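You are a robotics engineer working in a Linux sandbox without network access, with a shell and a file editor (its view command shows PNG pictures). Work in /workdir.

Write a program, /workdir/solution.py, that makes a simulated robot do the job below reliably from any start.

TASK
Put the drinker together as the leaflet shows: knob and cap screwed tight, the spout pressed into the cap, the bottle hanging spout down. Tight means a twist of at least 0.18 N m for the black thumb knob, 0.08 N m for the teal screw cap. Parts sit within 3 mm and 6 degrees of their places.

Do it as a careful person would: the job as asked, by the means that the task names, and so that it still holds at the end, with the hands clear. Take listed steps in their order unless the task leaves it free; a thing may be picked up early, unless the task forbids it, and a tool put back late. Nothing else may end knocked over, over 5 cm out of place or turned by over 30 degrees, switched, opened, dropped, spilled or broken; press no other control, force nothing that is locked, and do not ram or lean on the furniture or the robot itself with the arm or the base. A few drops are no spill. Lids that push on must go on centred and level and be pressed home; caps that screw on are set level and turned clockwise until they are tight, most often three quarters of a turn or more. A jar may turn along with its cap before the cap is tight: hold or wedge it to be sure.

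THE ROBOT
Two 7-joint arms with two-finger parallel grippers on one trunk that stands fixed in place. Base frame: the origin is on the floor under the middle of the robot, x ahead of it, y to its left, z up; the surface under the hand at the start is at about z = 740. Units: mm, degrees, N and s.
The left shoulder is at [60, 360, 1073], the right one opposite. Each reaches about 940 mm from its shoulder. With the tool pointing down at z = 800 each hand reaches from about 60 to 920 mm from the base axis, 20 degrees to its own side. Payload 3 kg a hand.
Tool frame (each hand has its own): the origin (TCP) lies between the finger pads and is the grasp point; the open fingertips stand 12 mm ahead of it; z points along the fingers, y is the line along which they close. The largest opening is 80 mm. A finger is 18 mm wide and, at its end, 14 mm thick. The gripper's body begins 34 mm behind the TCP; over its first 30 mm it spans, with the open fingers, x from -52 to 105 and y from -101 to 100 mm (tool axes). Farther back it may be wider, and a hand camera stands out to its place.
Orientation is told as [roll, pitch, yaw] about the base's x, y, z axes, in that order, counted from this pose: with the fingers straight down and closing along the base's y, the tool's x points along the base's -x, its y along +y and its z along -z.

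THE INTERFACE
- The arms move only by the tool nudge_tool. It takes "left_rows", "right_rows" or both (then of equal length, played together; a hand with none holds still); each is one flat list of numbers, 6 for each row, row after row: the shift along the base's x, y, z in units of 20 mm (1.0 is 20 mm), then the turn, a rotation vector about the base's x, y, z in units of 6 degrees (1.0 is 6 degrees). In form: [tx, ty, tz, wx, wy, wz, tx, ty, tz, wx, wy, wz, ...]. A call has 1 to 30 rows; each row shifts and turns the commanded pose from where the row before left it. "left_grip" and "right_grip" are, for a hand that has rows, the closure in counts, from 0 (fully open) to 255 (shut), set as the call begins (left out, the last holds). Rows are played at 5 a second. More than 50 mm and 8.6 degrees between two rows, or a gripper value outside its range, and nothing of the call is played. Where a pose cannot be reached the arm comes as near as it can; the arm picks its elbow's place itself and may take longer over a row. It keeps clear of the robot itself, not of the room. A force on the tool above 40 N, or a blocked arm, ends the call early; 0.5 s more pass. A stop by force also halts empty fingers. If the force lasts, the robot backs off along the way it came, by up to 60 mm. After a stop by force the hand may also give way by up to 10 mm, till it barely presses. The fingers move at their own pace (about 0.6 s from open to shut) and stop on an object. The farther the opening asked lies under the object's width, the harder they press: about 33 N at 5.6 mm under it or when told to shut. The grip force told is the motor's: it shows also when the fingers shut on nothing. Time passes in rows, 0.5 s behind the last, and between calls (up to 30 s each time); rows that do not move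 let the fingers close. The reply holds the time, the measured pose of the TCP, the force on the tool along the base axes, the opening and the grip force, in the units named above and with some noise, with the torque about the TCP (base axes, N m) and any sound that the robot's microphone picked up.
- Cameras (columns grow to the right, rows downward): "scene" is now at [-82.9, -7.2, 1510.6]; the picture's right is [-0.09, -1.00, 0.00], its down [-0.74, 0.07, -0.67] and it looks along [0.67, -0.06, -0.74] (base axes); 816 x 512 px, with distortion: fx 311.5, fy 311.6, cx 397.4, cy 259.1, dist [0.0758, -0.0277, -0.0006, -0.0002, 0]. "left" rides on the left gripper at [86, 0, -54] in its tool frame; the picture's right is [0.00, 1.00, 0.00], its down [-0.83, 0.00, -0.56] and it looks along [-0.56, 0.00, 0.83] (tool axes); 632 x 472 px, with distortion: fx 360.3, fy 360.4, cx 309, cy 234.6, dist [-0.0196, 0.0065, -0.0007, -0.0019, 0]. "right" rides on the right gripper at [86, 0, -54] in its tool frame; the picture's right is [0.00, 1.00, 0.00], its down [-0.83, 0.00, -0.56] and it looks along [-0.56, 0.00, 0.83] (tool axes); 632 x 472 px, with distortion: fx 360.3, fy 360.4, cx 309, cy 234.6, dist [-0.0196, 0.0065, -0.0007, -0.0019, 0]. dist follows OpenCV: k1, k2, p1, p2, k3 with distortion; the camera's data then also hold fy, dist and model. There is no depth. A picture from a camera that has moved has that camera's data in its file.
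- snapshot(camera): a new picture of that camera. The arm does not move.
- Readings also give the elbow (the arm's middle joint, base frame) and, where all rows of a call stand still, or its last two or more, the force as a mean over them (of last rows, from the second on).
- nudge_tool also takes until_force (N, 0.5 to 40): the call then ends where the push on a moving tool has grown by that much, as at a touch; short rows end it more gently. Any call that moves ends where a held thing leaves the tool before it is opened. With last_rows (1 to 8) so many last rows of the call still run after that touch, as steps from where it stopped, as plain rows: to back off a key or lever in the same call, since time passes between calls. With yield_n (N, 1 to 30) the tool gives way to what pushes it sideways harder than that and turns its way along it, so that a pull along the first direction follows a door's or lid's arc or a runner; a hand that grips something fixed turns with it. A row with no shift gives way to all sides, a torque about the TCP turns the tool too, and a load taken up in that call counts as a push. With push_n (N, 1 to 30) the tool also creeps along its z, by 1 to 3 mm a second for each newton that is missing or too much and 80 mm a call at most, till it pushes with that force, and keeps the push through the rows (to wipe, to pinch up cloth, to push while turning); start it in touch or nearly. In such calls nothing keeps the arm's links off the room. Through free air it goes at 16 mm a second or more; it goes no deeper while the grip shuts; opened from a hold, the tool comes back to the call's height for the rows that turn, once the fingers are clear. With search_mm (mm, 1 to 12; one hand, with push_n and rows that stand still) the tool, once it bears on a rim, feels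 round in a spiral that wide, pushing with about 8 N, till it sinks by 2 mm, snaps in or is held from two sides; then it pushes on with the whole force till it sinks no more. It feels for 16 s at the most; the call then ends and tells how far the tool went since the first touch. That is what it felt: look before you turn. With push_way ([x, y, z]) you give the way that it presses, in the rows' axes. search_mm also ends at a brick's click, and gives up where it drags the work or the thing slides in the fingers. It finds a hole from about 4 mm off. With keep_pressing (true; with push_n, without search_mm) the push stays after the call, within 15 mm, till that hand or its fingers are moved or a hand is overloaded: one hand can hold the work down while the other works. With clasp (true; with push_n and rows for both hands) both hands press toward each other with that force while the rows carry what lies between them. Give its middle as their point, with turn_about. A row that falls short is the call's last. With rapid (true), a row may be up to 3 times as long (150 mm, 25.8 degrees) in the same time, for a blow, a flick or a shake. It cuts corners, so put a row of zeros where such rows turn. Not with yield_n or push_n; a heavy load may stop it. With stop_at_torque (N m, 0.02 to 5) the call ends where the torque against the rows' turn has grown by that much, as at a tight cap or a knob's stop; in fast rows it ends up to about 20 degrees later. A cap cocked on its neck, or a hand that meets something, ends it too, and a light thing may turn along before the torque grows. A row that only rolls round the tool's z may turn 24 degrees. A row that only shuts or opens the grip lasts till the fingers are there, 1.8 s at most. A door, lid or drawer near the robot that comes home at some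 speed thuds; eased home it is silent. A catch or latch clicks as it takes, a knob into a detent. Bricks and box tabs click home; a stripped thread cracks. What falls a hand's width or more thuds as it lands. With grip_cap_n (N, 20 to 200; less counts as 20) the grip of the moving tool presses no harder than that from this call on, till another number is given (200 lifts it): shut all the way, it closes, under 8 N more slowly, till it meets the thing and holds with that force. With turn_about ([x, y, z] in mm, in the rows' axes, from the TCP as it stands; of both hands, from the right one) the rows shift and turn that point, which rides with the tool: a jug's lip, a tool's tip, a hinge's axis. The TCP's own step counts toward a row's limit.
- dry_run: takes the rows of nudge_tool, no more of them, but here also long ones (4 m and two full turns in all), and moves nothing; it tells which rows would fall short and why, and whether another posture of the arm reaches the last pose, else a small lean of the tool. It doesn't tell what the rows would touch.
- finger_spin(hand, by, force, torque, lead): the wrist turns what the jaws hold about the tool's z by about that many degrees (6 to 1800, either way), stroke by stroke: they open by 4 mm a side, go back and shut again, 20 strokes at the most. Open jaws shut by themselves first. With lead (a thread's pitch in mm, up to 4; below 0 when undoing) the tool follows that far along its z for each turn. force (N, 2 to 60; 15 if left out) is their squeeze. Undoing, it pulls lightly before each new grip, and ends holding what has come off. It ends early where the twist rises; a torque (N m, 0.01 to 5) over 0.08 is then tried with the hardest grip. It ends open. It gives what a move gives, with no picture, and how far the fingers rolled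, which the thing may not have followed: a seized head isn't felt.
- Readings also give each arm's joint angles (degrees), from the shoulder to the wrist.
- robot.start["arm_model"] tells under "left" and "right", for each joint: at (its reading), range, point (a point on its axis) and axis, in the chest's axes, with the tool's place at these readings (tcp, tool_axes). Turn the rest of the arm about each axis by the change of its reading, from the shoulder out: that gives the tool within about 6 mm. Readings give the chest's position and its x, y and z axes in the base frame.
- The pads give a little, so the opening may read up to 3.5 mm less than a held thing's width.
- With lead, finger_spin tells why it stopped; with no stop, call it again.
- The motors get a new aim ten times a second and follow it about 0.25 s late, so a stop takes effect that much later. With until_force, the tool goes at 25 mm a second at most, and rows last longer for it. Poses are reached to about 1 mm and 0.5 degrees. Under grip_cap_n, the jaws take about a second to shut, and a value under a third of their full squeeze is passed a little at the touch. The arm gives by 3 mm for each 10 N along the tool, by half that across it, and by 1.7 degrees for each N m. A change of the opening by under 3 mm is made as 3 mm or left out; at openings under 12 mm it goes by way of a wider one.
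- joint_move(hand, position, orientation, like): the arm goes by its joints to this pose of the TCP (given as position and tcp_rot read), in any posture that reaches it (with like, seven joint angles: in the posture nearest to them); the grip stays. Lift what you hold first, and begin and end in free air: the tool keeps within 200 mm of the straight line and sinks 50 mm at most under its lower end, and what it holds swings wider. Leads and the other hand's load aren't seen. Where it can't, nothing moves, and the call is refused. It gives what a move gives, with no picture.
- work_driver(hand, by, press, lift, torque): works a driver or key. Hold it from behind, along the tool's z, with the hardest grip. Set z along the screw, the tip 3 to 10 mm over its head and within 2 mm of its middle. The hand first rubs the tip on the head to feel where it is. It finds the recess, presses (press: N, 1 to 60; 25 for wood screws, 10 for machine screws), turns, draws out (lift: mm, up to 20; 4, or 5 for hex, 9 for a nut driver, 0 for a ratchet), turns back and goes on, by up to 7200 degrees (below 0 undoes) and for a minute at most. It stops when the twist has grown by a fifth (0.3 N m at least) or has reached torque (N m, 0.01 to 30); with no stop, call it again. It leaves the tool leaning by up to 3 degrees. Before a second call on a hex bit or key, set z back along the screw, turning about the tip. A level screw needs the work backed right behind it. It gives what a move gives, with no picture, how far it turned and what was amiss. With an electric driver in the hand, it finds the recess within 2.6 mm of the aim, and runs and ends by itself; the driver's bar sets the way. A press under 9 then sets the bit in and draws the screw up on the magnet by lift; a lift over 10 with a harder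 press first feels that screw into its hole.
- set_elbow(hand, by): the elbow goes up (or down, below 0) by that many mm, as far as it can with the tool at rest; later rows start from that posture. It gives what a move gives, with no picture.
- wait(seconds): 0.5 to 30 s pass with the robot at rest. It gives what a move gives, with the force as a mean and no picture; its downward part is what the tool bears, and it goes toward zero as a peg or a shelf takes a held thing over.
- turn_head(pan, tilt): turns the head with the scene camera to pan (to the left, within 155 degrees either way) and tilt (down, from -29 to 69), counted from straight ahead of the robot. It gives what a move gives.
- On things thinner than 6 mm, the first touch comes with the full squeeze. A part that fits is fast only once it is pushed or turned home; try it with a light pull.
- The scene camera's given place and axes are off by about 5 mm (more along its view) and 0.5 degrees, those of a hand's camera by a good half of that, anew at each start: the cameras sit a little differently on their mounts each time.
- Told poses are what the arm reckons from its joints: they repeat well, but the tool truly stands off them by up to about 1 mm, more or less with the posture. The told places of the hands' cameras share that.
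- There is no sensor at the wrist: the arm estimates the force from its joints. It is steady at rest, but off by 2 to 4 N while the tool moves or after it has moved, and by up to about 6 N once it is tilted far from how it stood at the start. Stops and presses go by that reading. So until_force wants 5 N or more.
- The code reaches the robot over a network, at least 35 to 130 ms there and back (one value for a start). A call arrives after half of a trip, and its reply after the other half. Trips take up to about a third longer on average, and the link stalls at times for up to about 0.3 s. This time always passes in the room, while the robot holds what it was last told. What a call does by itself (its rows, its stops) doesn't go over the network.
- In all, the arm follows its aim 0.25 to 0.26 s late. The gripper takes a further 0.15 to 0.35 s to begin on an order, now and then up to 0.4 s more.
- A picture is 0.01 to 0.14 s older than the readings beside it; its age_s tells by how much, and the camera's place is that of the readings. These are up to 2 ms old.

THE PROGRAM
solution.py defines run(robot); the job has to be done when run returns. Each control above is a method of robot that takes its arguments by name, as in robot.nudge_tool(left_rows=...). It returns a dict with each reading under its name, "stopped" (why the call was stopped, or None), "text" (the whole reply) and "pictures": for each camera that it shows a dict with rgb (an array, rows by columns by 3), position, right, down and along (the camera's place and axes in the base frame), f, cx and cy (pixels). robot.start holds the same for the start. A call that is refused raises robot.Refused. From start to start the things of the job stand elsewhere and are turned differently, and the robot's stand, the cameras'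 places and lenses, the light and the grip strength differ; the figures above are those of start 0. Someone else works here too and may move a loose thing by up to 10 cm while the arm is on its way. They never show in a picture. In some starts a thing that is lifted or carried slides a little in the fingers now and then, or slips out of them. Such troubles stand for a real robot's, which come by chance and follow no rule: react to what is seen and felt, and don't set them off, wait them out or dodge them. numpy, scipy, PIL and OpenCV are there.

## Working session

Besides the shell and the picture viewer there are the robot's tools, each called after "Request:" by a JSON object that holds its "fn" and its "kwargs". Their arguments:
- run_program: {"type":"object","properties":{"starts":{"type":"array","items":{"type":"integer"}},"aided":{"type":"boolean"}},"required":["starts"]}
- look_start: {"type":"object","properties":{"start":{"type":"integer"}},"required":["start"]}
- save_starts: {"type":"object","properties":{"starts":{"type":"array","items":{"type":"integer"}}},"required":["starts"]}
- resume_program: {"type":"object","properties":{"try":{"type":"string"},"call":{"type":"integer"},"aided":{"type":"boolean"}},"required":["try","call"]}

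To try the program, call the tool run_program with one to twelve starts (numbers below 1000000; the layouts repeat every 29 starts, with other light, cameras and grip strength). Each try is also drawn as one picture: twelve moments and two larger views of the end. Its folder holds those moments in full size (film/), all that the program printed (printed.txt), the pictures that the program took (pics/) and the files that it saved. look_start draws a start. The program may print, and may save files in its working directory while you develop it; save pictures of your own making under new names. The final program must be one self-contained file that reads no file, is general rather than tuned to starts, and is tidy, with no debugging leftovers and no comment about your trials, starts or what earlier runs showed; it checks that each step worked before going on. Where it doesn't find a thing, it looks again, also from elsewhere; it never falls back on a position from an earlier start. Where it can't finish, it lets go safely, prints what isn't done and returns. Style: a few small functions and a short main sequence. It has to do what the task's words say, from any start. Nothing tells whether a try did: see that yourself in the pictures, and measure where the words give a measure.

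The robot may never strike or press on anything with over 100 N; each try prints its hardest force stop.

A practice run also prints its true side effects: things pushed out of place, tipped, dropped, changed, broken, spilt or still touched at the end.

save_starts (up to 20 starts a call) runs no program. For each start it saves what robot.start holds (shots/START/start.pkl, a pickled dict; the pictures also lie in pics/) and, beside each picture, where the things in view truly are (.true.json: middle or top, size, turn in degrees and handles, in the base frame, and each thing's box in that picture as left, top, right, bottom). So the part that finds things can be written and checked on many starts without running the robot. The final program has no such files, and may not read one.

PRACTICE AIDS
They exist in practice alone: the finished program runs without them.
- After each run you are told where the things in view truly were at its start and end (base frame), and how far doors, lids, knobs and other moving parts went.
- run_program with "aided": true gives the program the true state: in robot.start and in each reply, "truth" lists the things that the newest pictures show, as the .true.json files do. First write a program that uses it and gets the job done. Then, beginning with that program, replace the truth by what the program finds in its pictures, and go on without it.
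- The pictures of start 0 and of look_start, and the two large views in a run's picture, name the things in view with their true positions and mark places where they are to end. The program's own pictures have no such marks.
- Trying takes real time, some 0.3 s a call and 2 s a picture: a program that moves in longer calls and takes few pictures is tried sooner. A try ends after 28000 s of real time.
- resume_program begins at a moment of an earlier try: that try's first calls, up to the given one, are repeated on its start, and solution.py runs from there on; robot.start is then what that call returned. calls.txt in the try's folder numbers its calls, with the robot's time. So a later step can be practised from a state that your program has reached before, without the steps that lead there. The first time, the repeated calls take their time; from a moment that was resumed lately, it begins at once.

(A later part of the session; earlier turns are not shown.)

```bash
cd /workdir; ls; cat exp_run.py; cat b.sh; cat f.sh; wc -l p/*
```

```text
__pycache__
b.sh
base.py
bench
cap.py
data.py
dev.py
devlib.py
devtail.py
ed.py
ends.py
exp_common.py
exp_run.py
exp_run.tmp
f.sh
fb.py
fbench
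final_v1.py
final_v2.py
final_v3.py
final_v4.py
final_v5.py
final_v6.py
label.py
lib.py
lst.py
m0.txt
m1.txt
mock.py
mont.py
moved.py
moved2.py
moved3.py
moved4.py
p
p_v3
pics
probe.py
r26.sh
replay.py
runs
shots
show.py
shw.py
solution.py
src
start0
t1.py
t10.py
t11.py
t12.py
t13.py
t14.py
t15.py
t16.py
t17.py
t18.py
t19.py
t2.py
t20.py
t21.py
t22.py
t23.py
t24.py
t25.py
t26.py
t27.py
t28.py
t29.py
t3.py
t30.py
t31.py
t32.py
t4.py
t40.py
t41.py
t42.py
t43.py
t44.py
t45.py
t46.py
t47.py
t48.py
t5.py
t50.py
t51.py
t52.py
t53.py
t54.py
t55.py
t56.py
t57.py
t58.py
t59.py
t6.py
t60.py
t61.py
t62.py
t63.py
t7.py
t70.py
t71.py
t72.py
t73.py
t74.py
t75.py
t76.py
t77.py
t78.py
t79.py
t8.py
t80.py
t81.py
t82.py
t83.py
t9.py
t90.py
t91.py
t92.py
t93.py
t94.py
t95.py
t96.py
tb.sh
tr.sh
v
STEPS = dict(list(STEPS.items())[:3])
ATTEMPTS = 4
#!/bin/bash
# b.sh [run call]: dev build
cd /workdir
R=None; [ -n "$1" ] && R="('/workdir/runs/$1',$2)"
(cat p/[1-6]*.py exp_run.py; echo "_RESUME=$R"; cat devtail.py) > solution.py; python3 -m py_compile solution.py
#!/bin/bash
cd /workdir; cat p/[1-6]*.py > solution.py; python3 -m py_compile solution.py; awk 'length>120{print "long",NR}' solution.py
python3 - <<'P'
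import re,ast
s=open('solution.py').read(); t=ast.parse(s); names=set()
for n in ast.walk(t):
    if isinstance(n,(ast.FunctionDef,ast.ClassDef)): names.add(n.name)
for n in t.body:
    if isinstance(n,ast.Assign):
        for x in ast.walk(n):
            if isinstance(x,ast.Name) and isinstance(x.ctx,ast.Store): names.add(x.id)
print('unused:',[n for n in names if len(re.findall(r'\b'+n+r'\b',s))<2], 'lines',s.count('\n'))
P
  204 p/1_geo.py
  112 p/2_kit.py
   53 p/3_chain.py
  399 p/4_see.py
  370 p/5_robot.py
  487 p/6_job.py
 1625 total
```

```bash
cd /workdir; ./b.sh; cat p/6_job.py
```

```text
# ---------------------------------------------------------------- taking and setting down

PLAY, HOVER, ATTEMPTS = 10, 30, 15
FIRM, STANDING, HELD = [2, 2, 1, 0.01, 0.01, 0.7], [2, 2, 0.3, 0.3, 0.3, 3], [2, 2, 2, 1, 1, 1]
Plan = namedtuple("Plan", "cost arm grasp pose")
NO_PLAN = Plan(np.inf, None, None, None)


def axial(name, way=-1):
    """The grasps of a part with the tool along its axis, from its top or (1) from its foot; the best one first."""
    return sorted((grasp for grasp in PARTS[name].grasps if way * grasp.pose[2, 2] > 0.99), key=lambda g: g.cost)


def holds(name, poses, grasp):
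    """The tool poses that hold a part so at these poses, without those that come from the side or from below."""
    tools = (np.reshape(poses, (-1, 1, 4, 4)) @ PARTS[name].twins @ grasp.pose).reshape(-1, 4, 4)
    return tools[tools[:, 2, 2] < -0.3]


def plan(cell, name, goals, grasps=None, arms=None):
    """The best arm and grasp to take a part and, if there are goals, to set it at one of them."""
    grasps, best = grasps or PARTS[name].grasps, NO_PLAN
    costs = [grasp.cost for grasp in grasps] + cell.whim(len(grasps))
    for n in np.argsort(costs):
        grasp, opening = grasps[n], grasps[n].width + PLAY
        takes = holds(name, cell.places[name], grasp)
        puts = None if goals is None else holds(name, goals, grasp)
        if (not len(takes) or goals is not None and not len(puts)
                or fingers(grasp.width + 3).gap(grasp.pose[None], SHAPES[name], SAME)[0] < 0.5):
            continue
        for arm in arms or [arm for arm in cell.arms if not arm.load]:
            cost, pose = arm.choose(takes, opening, arm.obstacles(), costs[n] + cell.whim(len(takes)), best.cost)
            if pose is not None and goals is not None:
                cost = arm.choose(puts, opening, arm.obstacles([name]), cost, best.cost).cost
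            if cost < best.cost:
                best = Plan(cost, arm, grasp, pose)
    return best


def inspect(arm, view):
    """Measures how the load sits in the fingers."""
    score, pose = in_hand(SHAPES[arm.load], arm.pose, arm.grasp.pose, arm.cell.screened([view], arm.load))
    if score < 0.5 * FOUND:
        raise Trouble(f"the {arm.load} is not held as it should be")
    swing, arm.grasp = norm(rotvec(inv(pose) @ arm.load_pose)), arm.grasp._replace(pose=inv(pose) @ arm.pose)
    if swing > 15:
        raise Trouble(f"the {arm.load} has swung in the fingers")


def clasp(arm, name, grasp, pose):
    """Shuts the fingers on a part that has this pose."""
    arm.grip(0)
    if not grasp.width - 4 < arm.read("opening") < grasp.width + 2:
        raise Trouble(f"the fingers did not close on the {name} as they should")
    x, _, z = (inv(pose @ grasp.pose) @ arm.pose)[:3, 3]
    arm.load, arm.grasp = name, grasp._replace(pose=grasp.pose @ shift(x, 0, z))


def close_in(arm, name, grasp, tool, spread):
    """From a pose drawn back from the tool pose: looks again, goes in and grips."""
    score, pose = judge(SHAPES[name], [tool @ inv(grasp.pose)], arm.cell.screened([arm.look()], name), spread)
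    if score < 0.75 * FOUND:
        raise Trouble(f"the {name} is no longer where it was")
    arm.jump(backed(pose @ grasp.pose, 22))
    if arm.line(pose @ grasp.pose, step=4, until_force=8):
        raise Trouble(f"the fingers met something on their way to the {name}")
    clasp(arm, name, grasp, pose)


def take(cell, name, way):
    """Picks a part up as planned; returns the arm that holds it."""
    _, arm, grasp, tool = way
    arm.grip(grasp.width + PLAY)
    arm.travel(backed(tool, HOVER))
    close_in(arm, name, grasp, tool, STANDING)
    del cell.places[name]
    arm.line(backed(arm.aim, HOVER), step=10)
    inspect(arm, arm.look())
    return arm


def setting(arm, name, goals, grasp):
    """The best tool pose to set a part at one of the goals with this grasp, or None."""
    tools = holds(name, goals, grasp)
    for lift in shift(z=2), SAME:
        tool = arm.choose(lift @ tools, grasp.width + PLAY, arm.obstacles(), arm.cell.whim(len(tools))).pose
        if tool is not None:
            return inv(lift) @ tool
    return None


def bring(arm, goals, lift):
    """Carries the load to a place above one of the goals; returns that goal."""
    tool = setting(arm, arm.load, goals, arm.grasp)
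    if tool is None:
        raise Trouble(f"there is no room to set the {arm.load} down")
    arm.travel(backed(tool, lift))
    return tool @ inv(arm.grasp.pose)


def align(arm, goal, base, place, offset, spread):
    """Brings the load to an offset from its goal on the base, by pictures of both; returns the goal as seen."""
    seat = inv(place) @ goal
    for _ in range(3):
        view = arm.look()
        inspect(arm, view)
        score, seen = judge(SHAPES[base], [place], arm.cell.screened([view], base), spread)
        if score < (0.2 if arm.cell.holder(base) else 0.5) * FOUND:
            raise Trouble(f"the {base} is no longer where it was")
        miss = inv(arm.load_pose) @ shift(*offset) @ seen @ seat
        arm.jump(shift(*offset) @ seen @ seat @ arm.grasp.pose)
        if norm(miss[:3, 3]) < 6 and norm(rotvec(miss)) < 3:
            break
    return seen @ seat


def advance(arm, goal, way=-UP):
    """Moves the load along a way until it touches at its goal; on a rim, it feels for the hole."""
    for _ in range(3):
        arm.line(shift(*((goal - arm.load_pose)[:3, 3] @ way + 2) * way) @ arm.aim, step=2.5, until_force=6)
        miss = (goal - arm.load_pose)[:3, 3]
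        if norm(np.cross(miss, way)) > 5:
            break
        if miss @ way < 3.5:
            return
        arm.play(STILL, push_n=10, push_way=way.tolist(), search_mm=4)
        arm.aim = arm.pose
    raise Trouble(f"the {arm.load} does not go into its place")


def let_go(arm):
    arm.cell.places[arm.load], arm.load = arm.load_pose, None
    arm.grip(arm.grasp.width + PLAY)
    arm.line(backed(arm.aim, HOVER), step=10)


def free_places(cell, name, anyhow=False):
    """Poses in which a part can rest, in its usual way or anyhow, at a roomy place that both arms reach."""
    spots = np.stack(np.meshgrid(range(-110, 91, 20), np.r_[-300:-150:20, 160:301:20], 10), -1).reshape(-1, 3)
    spots = carry(cell.stand, spots)
    room = np.min([shape.distance(carry(inv(pose), spots)) for shape, pose in cell.obstacles(["floor", name])], 0)
    tools = twists(np.c_[spots, 0 * spots]) @ DOWN
    ease = sum(np.minimum(arm.chain.solve(tools)[1], 10) * arm.may_go(tools) for arm in cell.arms)
    merits = np.minimum(room, 75) + 2 * ease - 0.12 * norm(spots[:, :2] - [520, 0])
    x, y, _ = spots[np.argmax(merits + cell.whim(len(spots)))]
    shape, _, lies, _ = PARTS[name]
    return np.array([settle(shape, shift(*[x, y, 0] - shape.middle(lie)) @ lie, cell.stand)
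                     for lie in lies if anyhow or np.allclose(lie[2], lies[0][2])])


def places_as_held(arm):
    """Poses of the load with the hand upright over a roomy place, till the load or the fingertips nearly touch."""
    shape, inside = SHAPES[arm.load], inv(arm.grasp.pose)
    x, y, _ = shape.middle(free_places(arm.cell, arm.load)[0])
    height = max(carry(inside, shape.hull)[:, 2].max(), 13)
    return shift(x, y, arm.cell.stand[2, 3] + height) @ yaws(30) @ DOWN @ inside


def hold_out(arm):
    """Holds the load out level toward the other arm, above a free part of the board."""
    x, y, z = arm.cell.stand[:3, 3]
    spot = shift(min(x - 30, 580), y - np.copysign(150, y) + 60 * arm.sign, z + 265)
    poses = spot @ turn(x=90 * arm.sign) @ ROUND
    tool = arm.choose(poses, 80, arm.obstacles(), 8 * np.abs(poses[:, 2, 1]) + arm.cell.whim(len(poses))).pose
    if tool is None:
        raise Trouble(f"the {arm.load} cannot be held out")
    arm.travel(tool)
    inspect(arm, arm.look())


def meet(giver, grasps):
    """The other hand takes hold of the giver's load too."""
    hold_out(giver)
    name, taker, best = giver.load, giver.other, NO_PLAN
    for grasp in sorted(grasps, key=lambda grasp: grasp.cost):
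        tools = giver.load_pose @ PARTS[name].twins @ grasp.pose
        costs = grasp.cost + 10 * np.abs(tools[:, :3, 1] @ giver.pose[:3, 1]) + 50 * (tools[:, 2, 2] < -0.3)
        cost, tool = taker.choose(tools, grasp.width + PLAY, taker.obstacles(together=True), costs, best.cost)
        if cost < best.cost:
            best = Plan(cost, taker, grasp, tool)
    if best.pose is None or taker.load:
        raise Trouble(f"the other hand cannot take the {name}")
    taker.grip(best.grasp.width + 2 * PLAY)
    taker.travel(backed(best.pose, 130), together=True)
    taker.jump(backed(best.pose, 50))
    close_in(taker, name, best.grasp, best.pose, HELD)
    return taker


def withdraw(arm):
    """Opens a hand whose load the other one holds, and draws it back."""
    arm.load = None
    arm.grip(arm.grasp.width + 2 * PLAY)
    arm.line(backed(arm.aim, 110))
    return arm.other


def set_down(arm, anyhow=False, wanted=()):
    """Sets the load at a roomy place, the usual way up and if possible so turned that a wanted grasp can be had.

    Where this hand cannot do that, it sets the load down anyhow if that must do, or else hands it over.
    """
    cell, name, usual = arm.cell, arm.load, free_places(arm.cell, arm.load)
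    choices = [[pose for pose in usual if any(setting(arm, name, pose, grasp) is not None for grasp in wanted)], usual]
    if anyhow or arm.other.load:
        choices += [free_places(cell, name, anyhow=True)] + ([] if arm.by_foot else [places_as_held(arm)])
    for goals in choices:
        if setting(arm, name, goals, arm.grasp) is not None:
            break
    else:
        goals = usual
        meet(arm, [grasp for grasp in PARTS[name].grasps
                   if (goals[0] @ grasp.pose)[2, 2] < -0.8 and setting(arm.other, name, goals, grasp) is not None])
        arm = withdraw(arm)
    tool = shift(z=-4) @ bring(arm, goals, 100) @ arm.grasp.pose
    for _ in range(3):
        if not arm.line(tool, step=3, until_force=6) or arm.pose[2, 3] < tool[2, 3] + 8:
            break
    let_go(arm)


def rearrange(cell, name, wanted=()):
    way = plan(cell, name, free_places(cell, name))
    way = way if way.arm else plan(cell, name, None)
    if not way.arm:
        raise Trouble(f"there is no way to take the {name}")
    set_down(take(cell, name, way), wanted=wanted)


def fetch(cell, name, goal, grasps=None, arms=None):
    """Takes a part so that it can be set at the goal; returns the arm that holds it."""
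    for _ in range(3):
        locate(cell, name)
        way = plan(cell, name, goal, grasps, arms)
        if way.arm:
            return take(cell, name, way)
        rearrange(cell, name, grasps or ())
    raise Trouble(f"the {name} cannot be taken the right way")


def spin(arm, by, torque, lead):
    """Turns what is between the fingers clockwise and ends open; returns whether the twist rose to the torque."""
    arm.load = None
    stopped = arm.order("finger_spin", hand=arm.side, by=by, torque=torque, lead=lead)
    arm.aim = arm.pose
    return "twist" in (stopped or "")


def square_up(arm, pose):
    """Sets the open hand on an upright pose's axis, turning it as little as can be."""
    tools = pose @ yaws(1)
    arm.jump(tools[np.argmax(tools[:, :3, 0] @ arm.pose[:3, 0])])


# ---------------------------------------------------------------- the job

def check_seat(arm, name, goal, base="stand"):
    """Looks from two sides whether a part that was let go sits at its goal on the base."""
    cell, shape, seat = arm.cell, SHAPES[name], inv(arm.cell.places[base]) @ goal
    views = close_views(cell, name, arm)
    score, pose = judge(shape, [goal, cell.places[name]], views, [1, 1, 2, 3, 3, 3])
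    if score < FOUND:
        raise Trouble(f"the {name} is not in its place")
    cell.places[name] = pose
    goal = refine(SHAPES[base], cell.places[base], cell.screened(views, base), FIRM).pose @ seat
    if norm((shape.middle(pose) - shape.middle(goal)) / [2.6, 2.6, 4.2]) > 1 or angle(pose[:3, 2], goal[:3, 2]) > 4:
        raise Trouble(f"the {name} does not sit well")
    cell.places[name] = goal


def mount(cell, name, seat, lifts, base="stand", grasps=None):
    """Lowers a part onto its seat on the base, lining it up at each of the heights above that."""
    goal = cell.places[base] @ seat
    arm = cell.holder(name) or fetch(cell, name, goal, grasps)
    goal = bring(arm, goal, lifts[0] + 2)
    for lift in lifts:
        seen = align(arm, goal, base, cell.places[base], lift * UP, FIRM)
    advance(arm, seen)
    let_go(arm)
    check_seat(arm, name, goal, base)


def fit_part(name, seat, lifts, base, cell):
    mount(cell, name, seat, lifts, base)
    cell.loose.remove(name)


def wind(arm, pose, by, torque):
    """Spins the knob and sets the hand back to a pose, so that the fingertips do not creep down onto the bracket."""
    tight = spin(arm, by, torque, STUD_PITCH)
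    square_up(arm, pose)
    return tight


def lift_off(arm, name, grasp):
    """Lifts the part between the open fingers, unless a light pull shows that it is fast."""
    clasp(arm, name, grasp, arm.pose @ inv(grasp.pose))
    del arm.cell.places[name]
    if arm.line(backed(arm.aim, HOVER), step=3, until_force=5):
        let_go(arm)


def screw_knob(cell):
    seat = shift(POST_X, 0, BRACKET_TOP)
    if cell.attempt:
        cell.places.setdefault("knob", cell.stand @ seat)
        locate(cell, "knob")
    if "knob" not in cell.places or norm((cell.places["knob"] - cell.stand @ seat)[:3, 3]) > 8:
        mount(cell, "knob", shift(POST_X, 0, THREAD_START), [15], grasps=axial("knob"))
    _, arm, grasp, tool = plan(cell, "knob", None, axial("knob")[:1])
    if not arm:
        raise Trouble("the knob is out of reach")
    arm.grip(grasp.width + PLAY)
    arm.travel(backed(tool, HOVER))
    close_in(arm, "knob", grasp, tool, STANDING)
    tool = shift(z=(cell.stand @ seat @ grasp.pose - arm.aim)[2, 3] + 2.5) @ arm.aim
    if not any(wind(arm, tool, 720, 0.24) for _ in range(6)):
        lift_off(arm, "knob", grasp)
        raise Trouble("the knob does not come tight")
    wind(arm, tool, 30, 0.3)
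    arm.line(backed(arm.aim, HOVER), step=10)
    check_seat(arm, "knob", cell.stand @ seat)
    cell.loose.remove("knob")


def join(arm, whole, *parts):
    """From now on the parts count as a whole, which the arm holds."""
    for name in parts:
        arm.cell.loose.remove(name)
        arm.cell.places.pop(name, None)
    arm.cell.loose.append(whole)
    arm.load = whole


def spout_arm(cell):
    """The arm on the spout's side."""
    if "spout" not in cell.places:
        locate(cell, "spout")
    return max(cell.arms, key=lambda arm: arm.sign * cell.places["spout"][1, 3])


def stand_bottle(cell, arm):
    """Sees to it that the bottle stands upright, well on the board, with room for the arm's hand to turn above it."""
    grasp = axial("capped bottle")[0]
    for _ in range(3):
        locate(cell, "bottle")
        tools = cell.places["bottle"] @ ROUND @ grasp.pose
        inside = np.abs(inv(cell.stand) @ cell.places["bottle"])[:2, 3] < BOARD_SIZE / 2 - 30
        if inside.all() and tools[0, 2, 2] < -0.99 and arm.choose(tools, 45, arm.obstacles()).cost < 12:
            if min(shape.gap(tools, *obstacle).min() for shape in (HAND, fingers(45))
                   for obstacle in arm.obstacles(["bottle"])) > 6:
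                return
        rearrange(cell, "bottle")
    raise Trouble("the bottle cannot be stood clear")


def start_cap(cell):
    """Screws the cap onto the standing bottle until that turns along, and lifts the bottle by it."""
    arm, grasp = spout_arm(cell), axial("capped bottle")[0]
    stand_bottle(cell, arm)
    fetch(cell, "cap", cell.places["bottle"] @ shift(z=CAP_ON_NECK), axial("cap"), [arm])
    goal = bring(arm, cell.places["bottle"] @ shift(z=CAP_ON_NECK), 25)
    goal = align(arm, goal, "bottle", cell.places["bottle"], 18 * UP, STANDING)
    advance(arm, goal)
    bottle, cell.places["cap"], arm.load = goal @ shift(z=-CAP_ON_NECK), goal, None
    arm.grip(grasp.width + PLAY)
    square_up(arm, bottle @ grasp.pose)
    spin(arm, 450, 0.1, NECK_PITCH)
    square_up(arm, bottle @ grasp.pose)
    clasp(arm, "cap", axial("cap")[0], arm.aim @ inv(axial("cap")[0].pose))
    del cell.places["cap"]
    arm.line(backed(arm.aim, HOVER), step=10)
    views = cell.screened([arm.look()], "bottle")
    stayed, came = (judge(SHAPES["bottle"], [pose], views, STANDING) for pose in (bottle, shift(z=HOVER) @ bottle))
    if stayed.score > max(came.score, FOUND):
        raise Trouble("the cap has not caught the thread")
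    join(arm, "capped bottle", "bottle", "cap")
    arm.grasp = grasp
    inspect(arm, views[0])


def hold_both_ends(cell, name):
    """One hand holds the bottle by its cap and the other by its foot; returns the first."""
    arm = cell.holder(name) or fetch(cell, name, None, axial(name)[:1], [spout_arm(cell)])
    if arm.by_foot:
        return meet(arm, axial(name)[:1])
    return meet(arm, axial(name, 1)[:1]).other


def screw_cap(cell):
    if "cap" in cell.loose:
        start_cap(cell)
    arm = hold_both_ends(cell, "capped bottle")
    tight = any(spin(arm, 720, 0.18, NECK_PITCH) for _ in range(3))
    holder = withdraw(arm)
    if not tight:
        raise Trouble("the cap does not come tight")
    join(holder, "shut bottle", "capped bottle")


def push_in(arm, bottle):
    """Presses the spout into the cap till it snaps; if that is not heard, a light pull has to show it fast."""
    out, arm.cell.sounds = bottle[:3, 2], ""
    tools = bottle @ shift(z=SPOUT_PRESSED) @ ROUND @ arm.grasp.pose
    costs = 20 * tools[:, 2, 2] + arm.cell.whim(len(tools))
    tool = arm.choose(shift(*20 * out) @ tools, 20, arm.obstacles(together=True), costs).pose
    if tool is None:
        raise Trouble("the spout cannot be brought to the cap")
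    arm.travel(shift(*50 * out) @ tool, together=True)
    try:
        arm.jump(tool)
        goal = align(arm, shift(*-20 * out) @ tool @ inv(arm.grasp.pose), "shut bottle", bottle, 14 * out, HELD)
        advance(arm, goal, -out)
        arm.line(shift(*-30 * out) @ arm.aim, step=2, until_force=22)
        arm.line(goal @ arm.grasp.pose, step=3)
        if "snap" not in arm.cell.sounds and not arm.line(shift(*20 * out) @ arm.aim, step=2, until_force=5):
            raise Trouble("the spout does not snap in")
    except Trouble:
        arm.line(shift(*70 * out) @ arm.aim, step=10)
        raise


def press_spout(cell):
    """One hand holds the bottle by its foot while the other, holding the spout by its tube, presses it in."""
    holder = cell.holder("shut bottle") or withdraw(hold_both_ends(cell, "shut bottle"))
    across = [grasp for grasp in PARTS["spout"].grasps if grasp.pose[2, 0] < -0.99]
    arm = fetch(cell, "spout", None, [across[0], axial("spout")[0]])
    hold_out(holder)
    push_in(arm, holder.load_pose)
    join(holder, "whole bottle", "shut bottle", "spout")
    withdraw(arm)


STEPS = {
    "find the kit": get_bearings,
    "set the dish into its ring": partial(fit_part, "dish", shift(RING_X, 0, BASE_TOP), [19], "stand"),
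    "slide the sleeve over the post": partial(fit_part, "sleeve", shift(POST_X, 0, BASE_TOP), [108], "stand"),
    "set the bracket on the post": partial(fit_part, "bracket", shift(POST_X, 0, SLEEVE_TOP), [52], "stand"),
    "screw the knob tight": screw_knob,
    "screw the cap tight": screw_cap,
    "press the spout into the cap": press_spout,
    "hang the bottle": partial(fit_part, "whole bottle", shift(RING_X - POST_X, 0, BRACKET_TOP - SLEEVE_TOP + SHOULDER)
                               @ DOWN, [75, 33], "bracket"),
}


def free_hands(cell, keep_bottle=True):
    """Opens and draws back the empty hands, and sets down what the others hold."""
    for arm in cell.arms:
        arm.aim = arm.pose
        if not arm.load:
            arm.grip(arm.read("opening") + PLAY)
            if norm((arm.pose - arm.other.pose)[:3, 3]) < 180 and arm.other.load:
                arm.line(backed(arm.aim, 110))
    for arm in sorted(cell.arms, key=lambda arm: arm.by_foot):
        if arm.load and not (keep_bottle and arm.by_foot):
            set_down(arm, anyhow=True)


def persist(cell, step):
    """Tries a step until it works; returns whether it did."""
    for cell.attempt in range(ATTEMPTS):
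        try:
            if cell.attempt:
                free_hands(cell)
            step(cell)
            return True
        except Trouble as trouble:
            print(f"Trouble: {trouble}")
    return False


def retire(cell):
    free_hands(cell, keep_bottle=False)
    for arm in cell.arms:
        arm.park()


def run(robot):
    cell, todo = Cell(robot), list(STEPS)
    while todo and persist(cell, STEPS[todo[0]]):
        todo.pop(0)
    if not persist(cell, retire):
        todo.append("clear the hands")
    print("Not done: " + ", ".join(todo) if todo else "The drinker is put together.")
```

```bash
cd /workdir; cat p/5_robot.py; sed -n 100,125p runs/051_start851/calls.txt
```

```text
# ---------------------------------------------------------------- the arms

STILL = [[0.0] * 6]
TRAVEL_HEIGHT, MOST_CROSSING, ARMS_APART = 135, 265, 260
CEILING = Shape(100, air=[Box(0, 110, 400, 600)])
Choice = namedtuple("Choice", "cost pose")
NO_CHOICE = Choice(np.inf, None)


def viewing(target, distance, yaw=0, pitch=0):
    """The tool pose whose camera looks at the target."""
    return shift(*target) @ turn(z=yaw) @ turn(y=pitch) @ DOWN @ shift(*-distance * CAMERA[:3, 2] - CAMERA[:3, 3])


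def raised(pose, height):
    return shift(z=max(0, height - pose[2, 3])) @ pose


def backed(pose, by):
    """A tool pose drawn back from its work: upward, or along the tool where that lies about level."""
    return shift(z=by) @ pose if pose[2, 2] < -0.3 else pose @ shift(z=-by)


class Arm:
    def __init__(self, cell, side):
        self.cell, self.side, self.sign = cell, side, 1 if side == "left" else -1
        start = cell.readings
        self.chain = Chain(start["arm_model"][side], frame(start["chest position"], start["chest axes"]))
        self.mount, self.green = SAME, None
        self.aim, self.load, self.grasp = self.pose, None, None

    def read(self, name):
        return self.cell.readings[f"{self.side}_{name}"]

    @property
    def other(self):
        return self.cell.arms[self.sign > 0]

    @property
    def pose(self):
        axes = Rotation.from_euler("xyz", self.read("tcp_rot"), degrees=True).as_matrix().T
        return frame(self.read("position"), axes) @ DOWN

    @property
    def load_pose(self):
        return self.pose @ inv(self.grasp.pose)

    @property
    def by_foot(self):
        """Whether the hand holds the bottle from its foot."""
        return "bottle" in (self.load or "") and self.grasp.pose[2, 2] > 0.99

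    def bodies(self, opening=None):
        """Hand, fingers and load in the tool's frame; given an opening, the empty hand so far open."""
        load = [(SHAPES[self.load], inv(self.grasp.pose))] if self.load and opening is None else []
        return [(HAND, SAME), (fingers(round(opening or self.read("opening"))), SAME)] + load

    def obstacles(self, without=(), together=False):
        other = [(shape, self.other.pose @ pose) for shape, pose in self.other.bodies()] if together else []
        return self.cell.obstacles(without) + other

    def gaps(self, poses, joints, bodies, obstacles):
        """How far the bodies and the forearm keep from each obstacle: obstacles by poses."""
        tools, points, _ = self.chain.forward(joints)
        spine = np.linspace(points[:, 3], points[:, 5], 6, axis=1) + (poses - tools)[:, None, :3, 3]
        return np.array([np.min([shape.gap(poses @ local, other, place) for shape, local in bodies]
                                + [other.distance(carry(inv(place), spine)).min(1) - 70], 0)
                         for other, place in obstacles])

    def may_go(self, poses):
        """Which poses leave the other arm a place to wait that is well within the table."""
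        return max(self.sign * self.cell.stand[1, 3], 0) - self.sign * poses[:, 1, 3] < MOST_CROSSING

    def choose(self, poses, opening, obstacles, costs=0.0, limit=np.inf):
        """The pose that is best reached and has most room, on its way in too."""
        costs = costs + 0.02 * np.maximum(-self.sign * poses[:, 1, 3], 0)
        usable = (costs < limit) & self.may_go(poses)
        if not usable.any():
            return NO_CHOICE
        poses, best = poses[usable], Choice(limit, None)
        joints, room = self.chain.solve(poses)
        high = np.array([raised(pose, self.cell.stand[2, 3] + TRAVEL_HEIGHT) for pose in poses])
        room = np.minimum(room, self.chain.approach(high, joints, 20)[1])
        costs = costs[usable] + np.where(room < 3, np.inf, 0.3 * np.maximum(25 - room, 0)) + 0.01 * np.abs(joints[:, 6])
        soft = np.array([shape is not FLOOR for shape, _ in obstacles])
        for n in np.argsort(costs):
            if costs[n] >= best.cost - 0.3:
                break
            for backs in (0,), (0, 10, 24, 45, 75, 120):
                way = np.array([backed(poses[n], by) for by in backs])
                gaps = self.gaps(way, np.tile(joints[n], (len(way), 1)), self.bodies(opening), obstacles).min(1)
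                cost = costs[n] + np.sum(np.maximum(8 - gaps[soft], 0) ** 2) / 4
                if gaps.min() < 0.9 or cost >= best.cost:
                    break
            else:
                best = Choice(cost, poses[n])
        return best if best.pose is not None else NO_CHOICE

    def order(self, control, **arguments):
        """Calls one of the robot's controls; returns why it was stopped, if so."""
        try:
            self.cell.readings = getattr(self.cell.robot, control)(**arguments)
        except self.cell.robot.Refused as refusal:
            raise Refusal(f"{control} was refused: {refusal}") from refusal
        self.cell.sounds += self.cell.readings.get("heard") or ""
        for arm in self.cell.arms:
            if arm.load and arm.read("opening") < 0.6 * arm.grasp.width:
                name, arm.load, arm.aim, self.aim = arm.load, None, arm.pose, self.pose
                raise Trouble(f"the {name} slipped out of the fingers")
        return self.cell.readings["stopped"]

    def play(self, rows, **options):
        """Plays rows of (shift in mm, turn in degrees); returns why they were stopped, if so."""
        flat = (np.array(rows) / [20, 20, 20, 6, 6, 6]).ravel().tolist()
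        return self.order("nudge_tool", **{f"{self.side}_rows": flat}, **options)

    def line(self, goal, step=30, **options):
        """Goes straight to a pose; returns why it stopped short, if so."""
        way = np.r_[(goal - self.aim)[:3, 3], rotvec(goal @ inv(self.aim))]
        count = int(min(30, np.ceil(max(norm(way[:3]) / step, norm(way[3:]) / 8, 1))))
        stopped = self.play([way / count] * count, **options)
        self.aim = self.pose if stopped else goal
        return stopped

    def jump(self, goal, joints=None):
        """Goes to a pose by the joints, which is the more exact way. Without joint angles, it keeps its posture."""
        stopped = self.order("joint_move", hand=self.side, position=goal[:3, 3].tolist(),
                             orientation=roll_pitch_yaw(goal @ DOWN),
                             like=self.read("joint angles") if joints is None else joints.tolist())
        self.aim = self.pose if stopped else goal
        if stopped:
            raise Trouble(f"the {self.side} arm was stopped on its way")

    def follow(self, poses, path, stride):
        """Goes along poses by their joint angles, or by rows where the robot finds no way for the joints."""
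        for n in range(stride, len(poses), stride):
            try:
                self.jump(poses[n], path[n])
            except Refusal:
                for pose in poses[n - stride + 1:n + 1]:
                    if self.line(pose) or norm((self.pose - pose)[:3, 3]) > 10:
                        raise Trouble(f"the {self.side} arm cannot follow its way") from None
                self.jump(poses[n])

    def travel(self, goal, together=False):
        """Rises, crosses over the things on the table and comes down to a pose. The other arm makes room first."""
        if not together:
            self.other.park(self.aim[1, 3], goal[1, 3])
        obstacles = self.obstacles(together=together) + [(CEILING, self.cell.stand)]
        final = self.chain.solve(goal[None])[0][0]
        for height in self.cell.stand[2, 3] + np.arange(TRAVEL_HEIGHT, 450, 20):
            start, end = raised(self.aim, height), raised(goal, height)
            joints, room = self.chain.approach(np.array([start, end]), np.array([self.read("joint angles"), final]))
            rises = start[2, 3] > self.aim[2, 3] + 1
            path = np.linspace(joints[0] if rises else self.read("joint angles"), joints[1], 13)
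            poses = self.chain.forward(path)[0]
            if room[1] >= 0 and self.gaps(poses, path, self.bodies(), obstacles).min() > 8:
                break
        else:
            raise Trouble(f"the {self.side} arm has no clear way")
        if rises and self.line(start):
            raise Trouble(f"the {self.side} arm was stopped as it rose")
        sags = poses[:, 2, 3].min() < min(start[2, 3], end[2, 3]) - 25
        self.follow(np.vstack([poses[:-1], end[None]]), path, 4 if sags else 12)
        if end[2, 3] > goal[2, 3]:
            self.jump(goal, final)

    def park(self, *needed):
        """Waits at its own side, clear of the y that the other hand needs: high up, or low if it has a load."""
        x, y, z = self.cell.stand[:3, 3]
        x, z = (x, z + 215) if self.load else (min(x, 520), z + 350)
        out = max([400 + self.sign * y / 2] + [ARMS_APART + self.sign * other for other in needed])
        rest = shift(x, self.sign * out, z) @ DOWN
        if norm((rest - self.aim)[:3, 3]) > 30:
            self.travel(rest, together=True)

    def grip(self, opening):
        self.play(STILL, **{f"{self.side}_grip": int(np.clip(255 * (1 - opening / 80), 0, 255))})

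    def look(self):
        self.order("wait", seconds=0.5)
        picture = self.cell.robot.snapshot(camera=self.side)["pictures"][self.side]
        hands = [(fingers(round(arm.read("opening")) + (2 if arm.load else -1)), arm.pose) for arm in self.cell.arms]
        return View(picture, self.pose @ CAMERA @ self.mount, self.green, hands)


# ---------------------------------------------------------------- what is where

class Cell:
    """The robot and what it knows of the things before it."""

    def __init__(self, robot):
        self.robot, self.readings = robot, robot.start
        self.arms = [Arm(self, side) for side in ("left", "right")]
        self.places, self.attempt, self.sounds = {}, 0, ""
        self.loose = ["bracket", "sleeve", "bottle", "dish", "knob", "cap", "spout"]
        self.set_board(shift(450, 0, TABLE_HEIGHT + BOARD_THICKNESS))

    @property
    def stand(self):
        return self.places["stand"]

    def set_board(self, pose):
        self.places.update(floor=pose, fixtures=pose, stand=pose)

    def holder(self, name):
        return next((arm for arm in self.arms if arm.load == name), None)

    def whim(self, count):
        """Extra costs that make each new attempt at a step choose otherwise."""
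        return 4 * min(self.attempt, 2) * np.random.default_rng(self.attempt).random(count)

    def obstacles(self, without=()):
        return [(SHAPES[name], pose) for name, pose in self.places.items() if name not in without]

    def screened(self, views, *without):
        """The views, with all known things but the named ones marked as standing in the way."""
        loads = [(SHAPES[arm.load], arm.load_pose) for arm in self.arms if arm.load and arm.load not in without]
        for view in views:
            view.screens[2:] = self.obstacles(("floor", *without)) + loads
        return views


def overview(cell, arm, x, y):
    """Takes an arm's camera high over this place on the board."""
    target = carry(cell.stand, np.array([[x + 80, y, 0]]))[0]
    target[1] = arm.sign * max(arm.sign * target[1], -140)
    ways = np.array([(distance, pitch) for distance in (480, 430, 380) for pitch in (22, 14, 6, -6, -18)])
    poses = np.array([viewing(target, distance, 0, pitch) for distance, pitch in ways])
    choice = arm.choose(poses, 80, arm.obstacles(), (ways[0] - ways) @ [0.12, 0.25])
    if choice.pose is None:
        raise Trouble(f"the {arm.side} arm cannot get over the board")
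    arm.travel(choice.pose, together=abs((choice.pose - arm.other.aim)[1, 3]) > 340)


def look_round(cell):
    """Finds the board with the head's camera."""
    for arm in cell.arms:
        arm.park()
    for head in (None, (0, 45), (25, 45), (-25, 45), (0, 30), (0, 60)):
        if head:
            cell.arms[0].order("turn_head", pan=head[0], tilt=head[1])
        picture = cell.robot.snapshot(camera="scene")["pictures"]["scene"]
        axes = [picture[name] for name in ("right", "down", "along")]
        share, board = find_board(View(picture, frame(picture["position"], axes)))
        if share > 0.68:
            return board
    raise Trouble("the board was not found")


def sight_pads(arm):
    """Measures from the finger pads where a hand's camera sits, and from the board how it sees colours."""
    arm.mount, sightings = SAME, []
    for opening in (25, 70):
        arm.grip(opening)
        sightings.append((arm.look(), arm.pose, arm.read("opening")))
    share, arm.mount = find_pads(sightings)
    if share < 0.55:
        raise Trouble(f"the {arm.side} camera does not see its fingers")
    for view, _, _ in sightings:
        view.pose = view.pose @ arm.mount
        view.green = arm.green = board_green(view, arm.cell.stand)
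    return sightings


def get_bearings(cell):
    """Finds the stand, the leaflet and the parts, and calibrates the hands' cameras on the stand."""
    cell.set_board(look_round(cell))
    sightings = []
    for arm in cell.arms:
        overview(cell, arm, -30 * cell.attempt, 180 * arm.sign)
        sightings.append(sight_pads(arm))
    views = [pair[-1][0] for pair in sightings]
    score, stand = find_stand(views, cell.stand)
    if score < FOUND:
        raise Trouble("the stand was not found")
    cell.set_board(stand)
    leaflet = find_leaflet(views, stand)
    if leaflet is not None:
        cell.places["leaflet"] = leaflet
    find_loose_parts(cell, views)
    for arm, pair, view in zip(cell.arms, sightings, views):
        near = close_views(cell, "stand", arm, 3, 55)
        error, stand = calibrate(pair, cell.screened([view], "stand") + near, cell.stand)
        arm.mount = arm.mount @ error
        cell.set_board(stand)
    for attempt in range(1, 5):
        if any(name not in cell.places for name in cell.loose):
            survey(cell, attempt)


def find_loose_parts(cell, views):
    """Looks for each loose part where it was, and else all over the table."""
    for name in cell.loose:
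        if not cell.holder(name):
            before, fit = cell.places.pop(name, None), Fit(0, None)
            if before is not None:
                fit = Fit(judge(SHAPES[name], [before], cell.screened(views), AT_REST).score, before)
            if fit.score < 1.5 * FOUND:
                fit = best_of([Fit(max(fit.score, 0.7 * FOUND), before),
                               find(PARTS[name], cell.screened(views), cell.stand)])
            if fit.pose is not None:
                cell.places[name] = fit.pose


def survey(cell, attempt):
    """Looks over the whole table from two places, other ones at each attempt."""
    free, views = [arm for arm in cell.arms if not arm.load], []
    x, y = [(0, 180), (-70, 60), (50, 300), (50, 60), (-70, 300)][attempt % 5]
    for arm, y in zip(free * 2, (y, y if len(free) > 1 else y - 220)):
        overview(cell, arm, x, y * arm.sign)
        views.append(arm.look())
    find_loose_parts(cell, views)


def close_views(cell, name, arm=None, count=2, spacing=45):
    """Near views of a thing, from sides `spacing` degrees apart and as little hidden as can be."""
    shape, pose = SHAPES[name], cell.places[name]
    middle, points = shape.middle(pose), carry(pose, shape.hull[::3])
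    angles = [(yaw, pitch) for yaw in range(0, 360, 30) for pitch in (-10, 5, 20)]
    poses = np.array([viewing(middle, 235, yaw, pitch) for yaw, pitch in angles])
    eyes = (poses @ CAMERA)[:, :3, 3]
    hidden = [np.any([other.hides(carry(inv(place), points), carry(inv(place), eye[None])[0])
                      for other, place in cell.obstacles(["floor", name])], 0).mean() for eye in eyes]
    costs, views = 60 * np.array(hidden) + 0.1 * np.abs(np.array(angles)[:, 1] - 5) + cell.whim(len(poses)), []
    arm = arm or max((arm for arm in cell.arms if not arm.load), key=lambda arm: arm.sign * middle[1])
    for _ in range(count):
        choice = arm.choose(poses, arm.read("opening"), arm.obstacles(), costs)
        if choice.pose is None:
            raise Trouble(f"the {name} is out of reach")
        arm.travel(choice.pose)
        views.append(arm.look())
        apart = angle(unit(eyes - middle), unit(views[-1].eye - middle))
        costs = costs + 0.6 * np.maximum(spacing - apart, 0)
    return cell.screened(views, name)


def measure(cell, name, views):
    """Fits a part to near views of the place where it was seen, in whichever way it lies there."""
    part, before = PARTS[name], cell.places[name]
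    fits = [fit for view in views for fit in guesses(
        view, part.shape, part.rests, view.pixels(part.shape.middle(before)[None])[0], cell.stand, 5)]
    return judge_resting(part, [before] + [fit.pose for fit in fits if fit.score > 0], views, cell.stand)


def search_stand(cell, name):
    """Looks from near by for a part that has fallen onto the stand's base."""
    part, views = PARTS[name], close_views(cell, "stand")
    poses = [pose for pose in by_colours(part, views, cell.stand)
             if norm((part.shape.middle(pose) - cell.stand[:3, 3])[:2]) < 85]
    views = cell.screened(views, name)
    score, pose = judge_resting(part, poses + by_edges(part, views, cell.stand), views, cell.stand)
    if score > FOUND:
        cell.places[name] = pose


def locate(cell, name):
    """Measures where a loose part lies. If it is not where it was, the table and the stand are searched for it."""
    for attempt in range(6):
        survey(cell, attempt)
        if attempt in (2, 5):
            search_stand(cell, name)
        if name in cell.places:
            score, cell.places[name] = measure(cell, name, close_views(cell, name))
            if score > FOUND:
                return
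            del cell.places[name]
    raise Trouble(f"the {name} was not found")
100 182.2 s joint_move
101 183.2 s wait
102 183.3 s snapshot
103 185.5 s joint_move
104 186.6 s wait
105 186.6 s snapshot
106 190.1 s joint_move
107 192.5 s joint_move
108 193.6 s wait
109 193.6 s snapshot
110 196.9 s joint_move
111 197.8 s joint_move
112 198.8 s wait
113 198.9 s snapshot
114 210.5 s nudge_tool
115 211.3 s nudge_tool
116 212.2 s nudge_tool
117 214.3 s joint_move
118 215.4 s wait
119 215.5 s snapshot
120 218.2 s joint_move
121 219.3 s wait
122 219.4 s snapshot
123 222.7 s joint_move
124 225.8 s joint_move
125 226.8 s wait
```

Request:
{"fn": "resume_program", "kwargs": {"try": "runs/051_start851", "call": 114, "aided": true}}

```text
start 851: the program ran to its end; ended at 584 s after 206 calls; force stops 0; side effects: none; picture: runs/057_start851/film.png
truly, at the start (base frame, mm): steel drip dish middle [497.0, 190.0, 764.0], turned 45.0 degrees; square wooden sleeve middle [735.0, 271.0, 752.0], turned 88.0 degrees; ring bracket middle [383.0, 187.0, 766.0], turned 176.0 degrees; drinker bottle middle [540.0, -165.0, 807.0], turned -61.0 degrees; black thumb knob middle [656.0, 87.0, 765.0], turned -88.0 degrees; teal screw cap middle [623.0, -264.0, 769.0], turned -27.0 degrees; steel spout middle [662.0, 35.0, 765.0], turned 170.0 degrees; drinker stand middle [523.0, 10.0, 814.0], turned -90.0 degrees; drinker kit board middle [523.0, 10.0, 759.0], turned -90.0 degrees; drinker leaflet middle [834.0, -4.0, 873.0], turned -93.0 degrees
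truly, at the end (base frame, mm): steel drip dish middle [507.0, 10.0, 778.0], turned -75.0 degrees; square wooden sleeve middle [561.0, 10.0, 799.0], turned 180.0 degrees; ring bracket middle [383.0, 187.0, 766.0], turned 176.0 degrees; drinker bottle middle [540.0, -165.0, 807.0], turned -61.0 degrees; black thumb knob middle [656.0, 87.0, 765.0], turned -89.0 degrees; teal screw cap middle [623.0, -264.0, 769.0], turned -27.0 degrees; steel spout middle [662.0, 37.0, 765.0], turned 80.0 degrees
The drinker is put together.
real 453s cpu 68s
```

View /workdir/runs/057_start851/film.png

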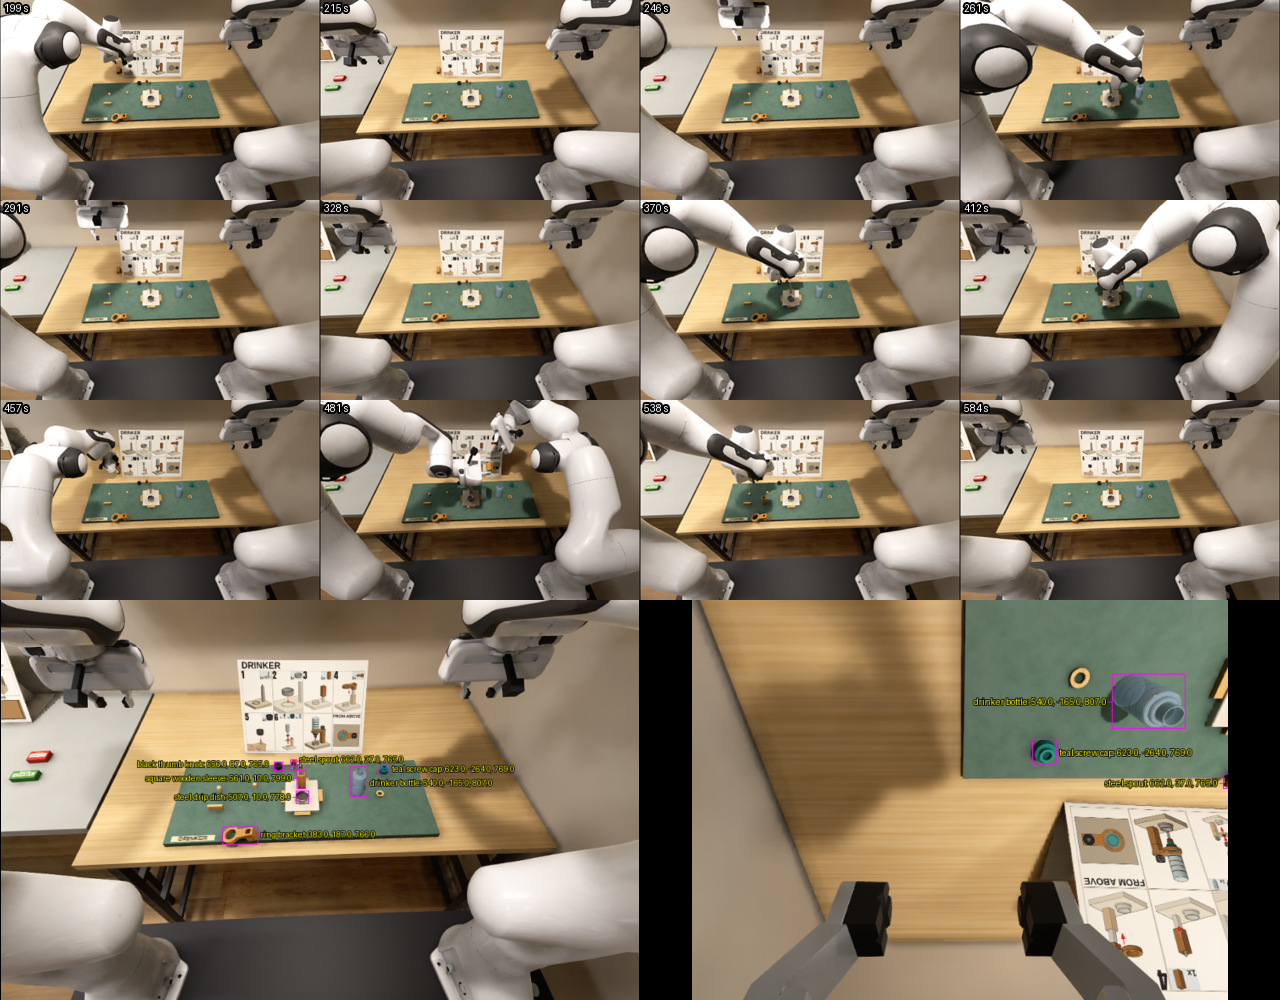

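```bash
cd /workdir; cat runs/057_start851/printed.txt | tail -20; : > exp_run.py; ./f.sh; cp solution.py final_v7.py; grep -n "_RESUME\|trace" solution.py | head
```

```text
The drinker is put together.
real 453s cpu 68s
unused: ['run'] lines 1625
```

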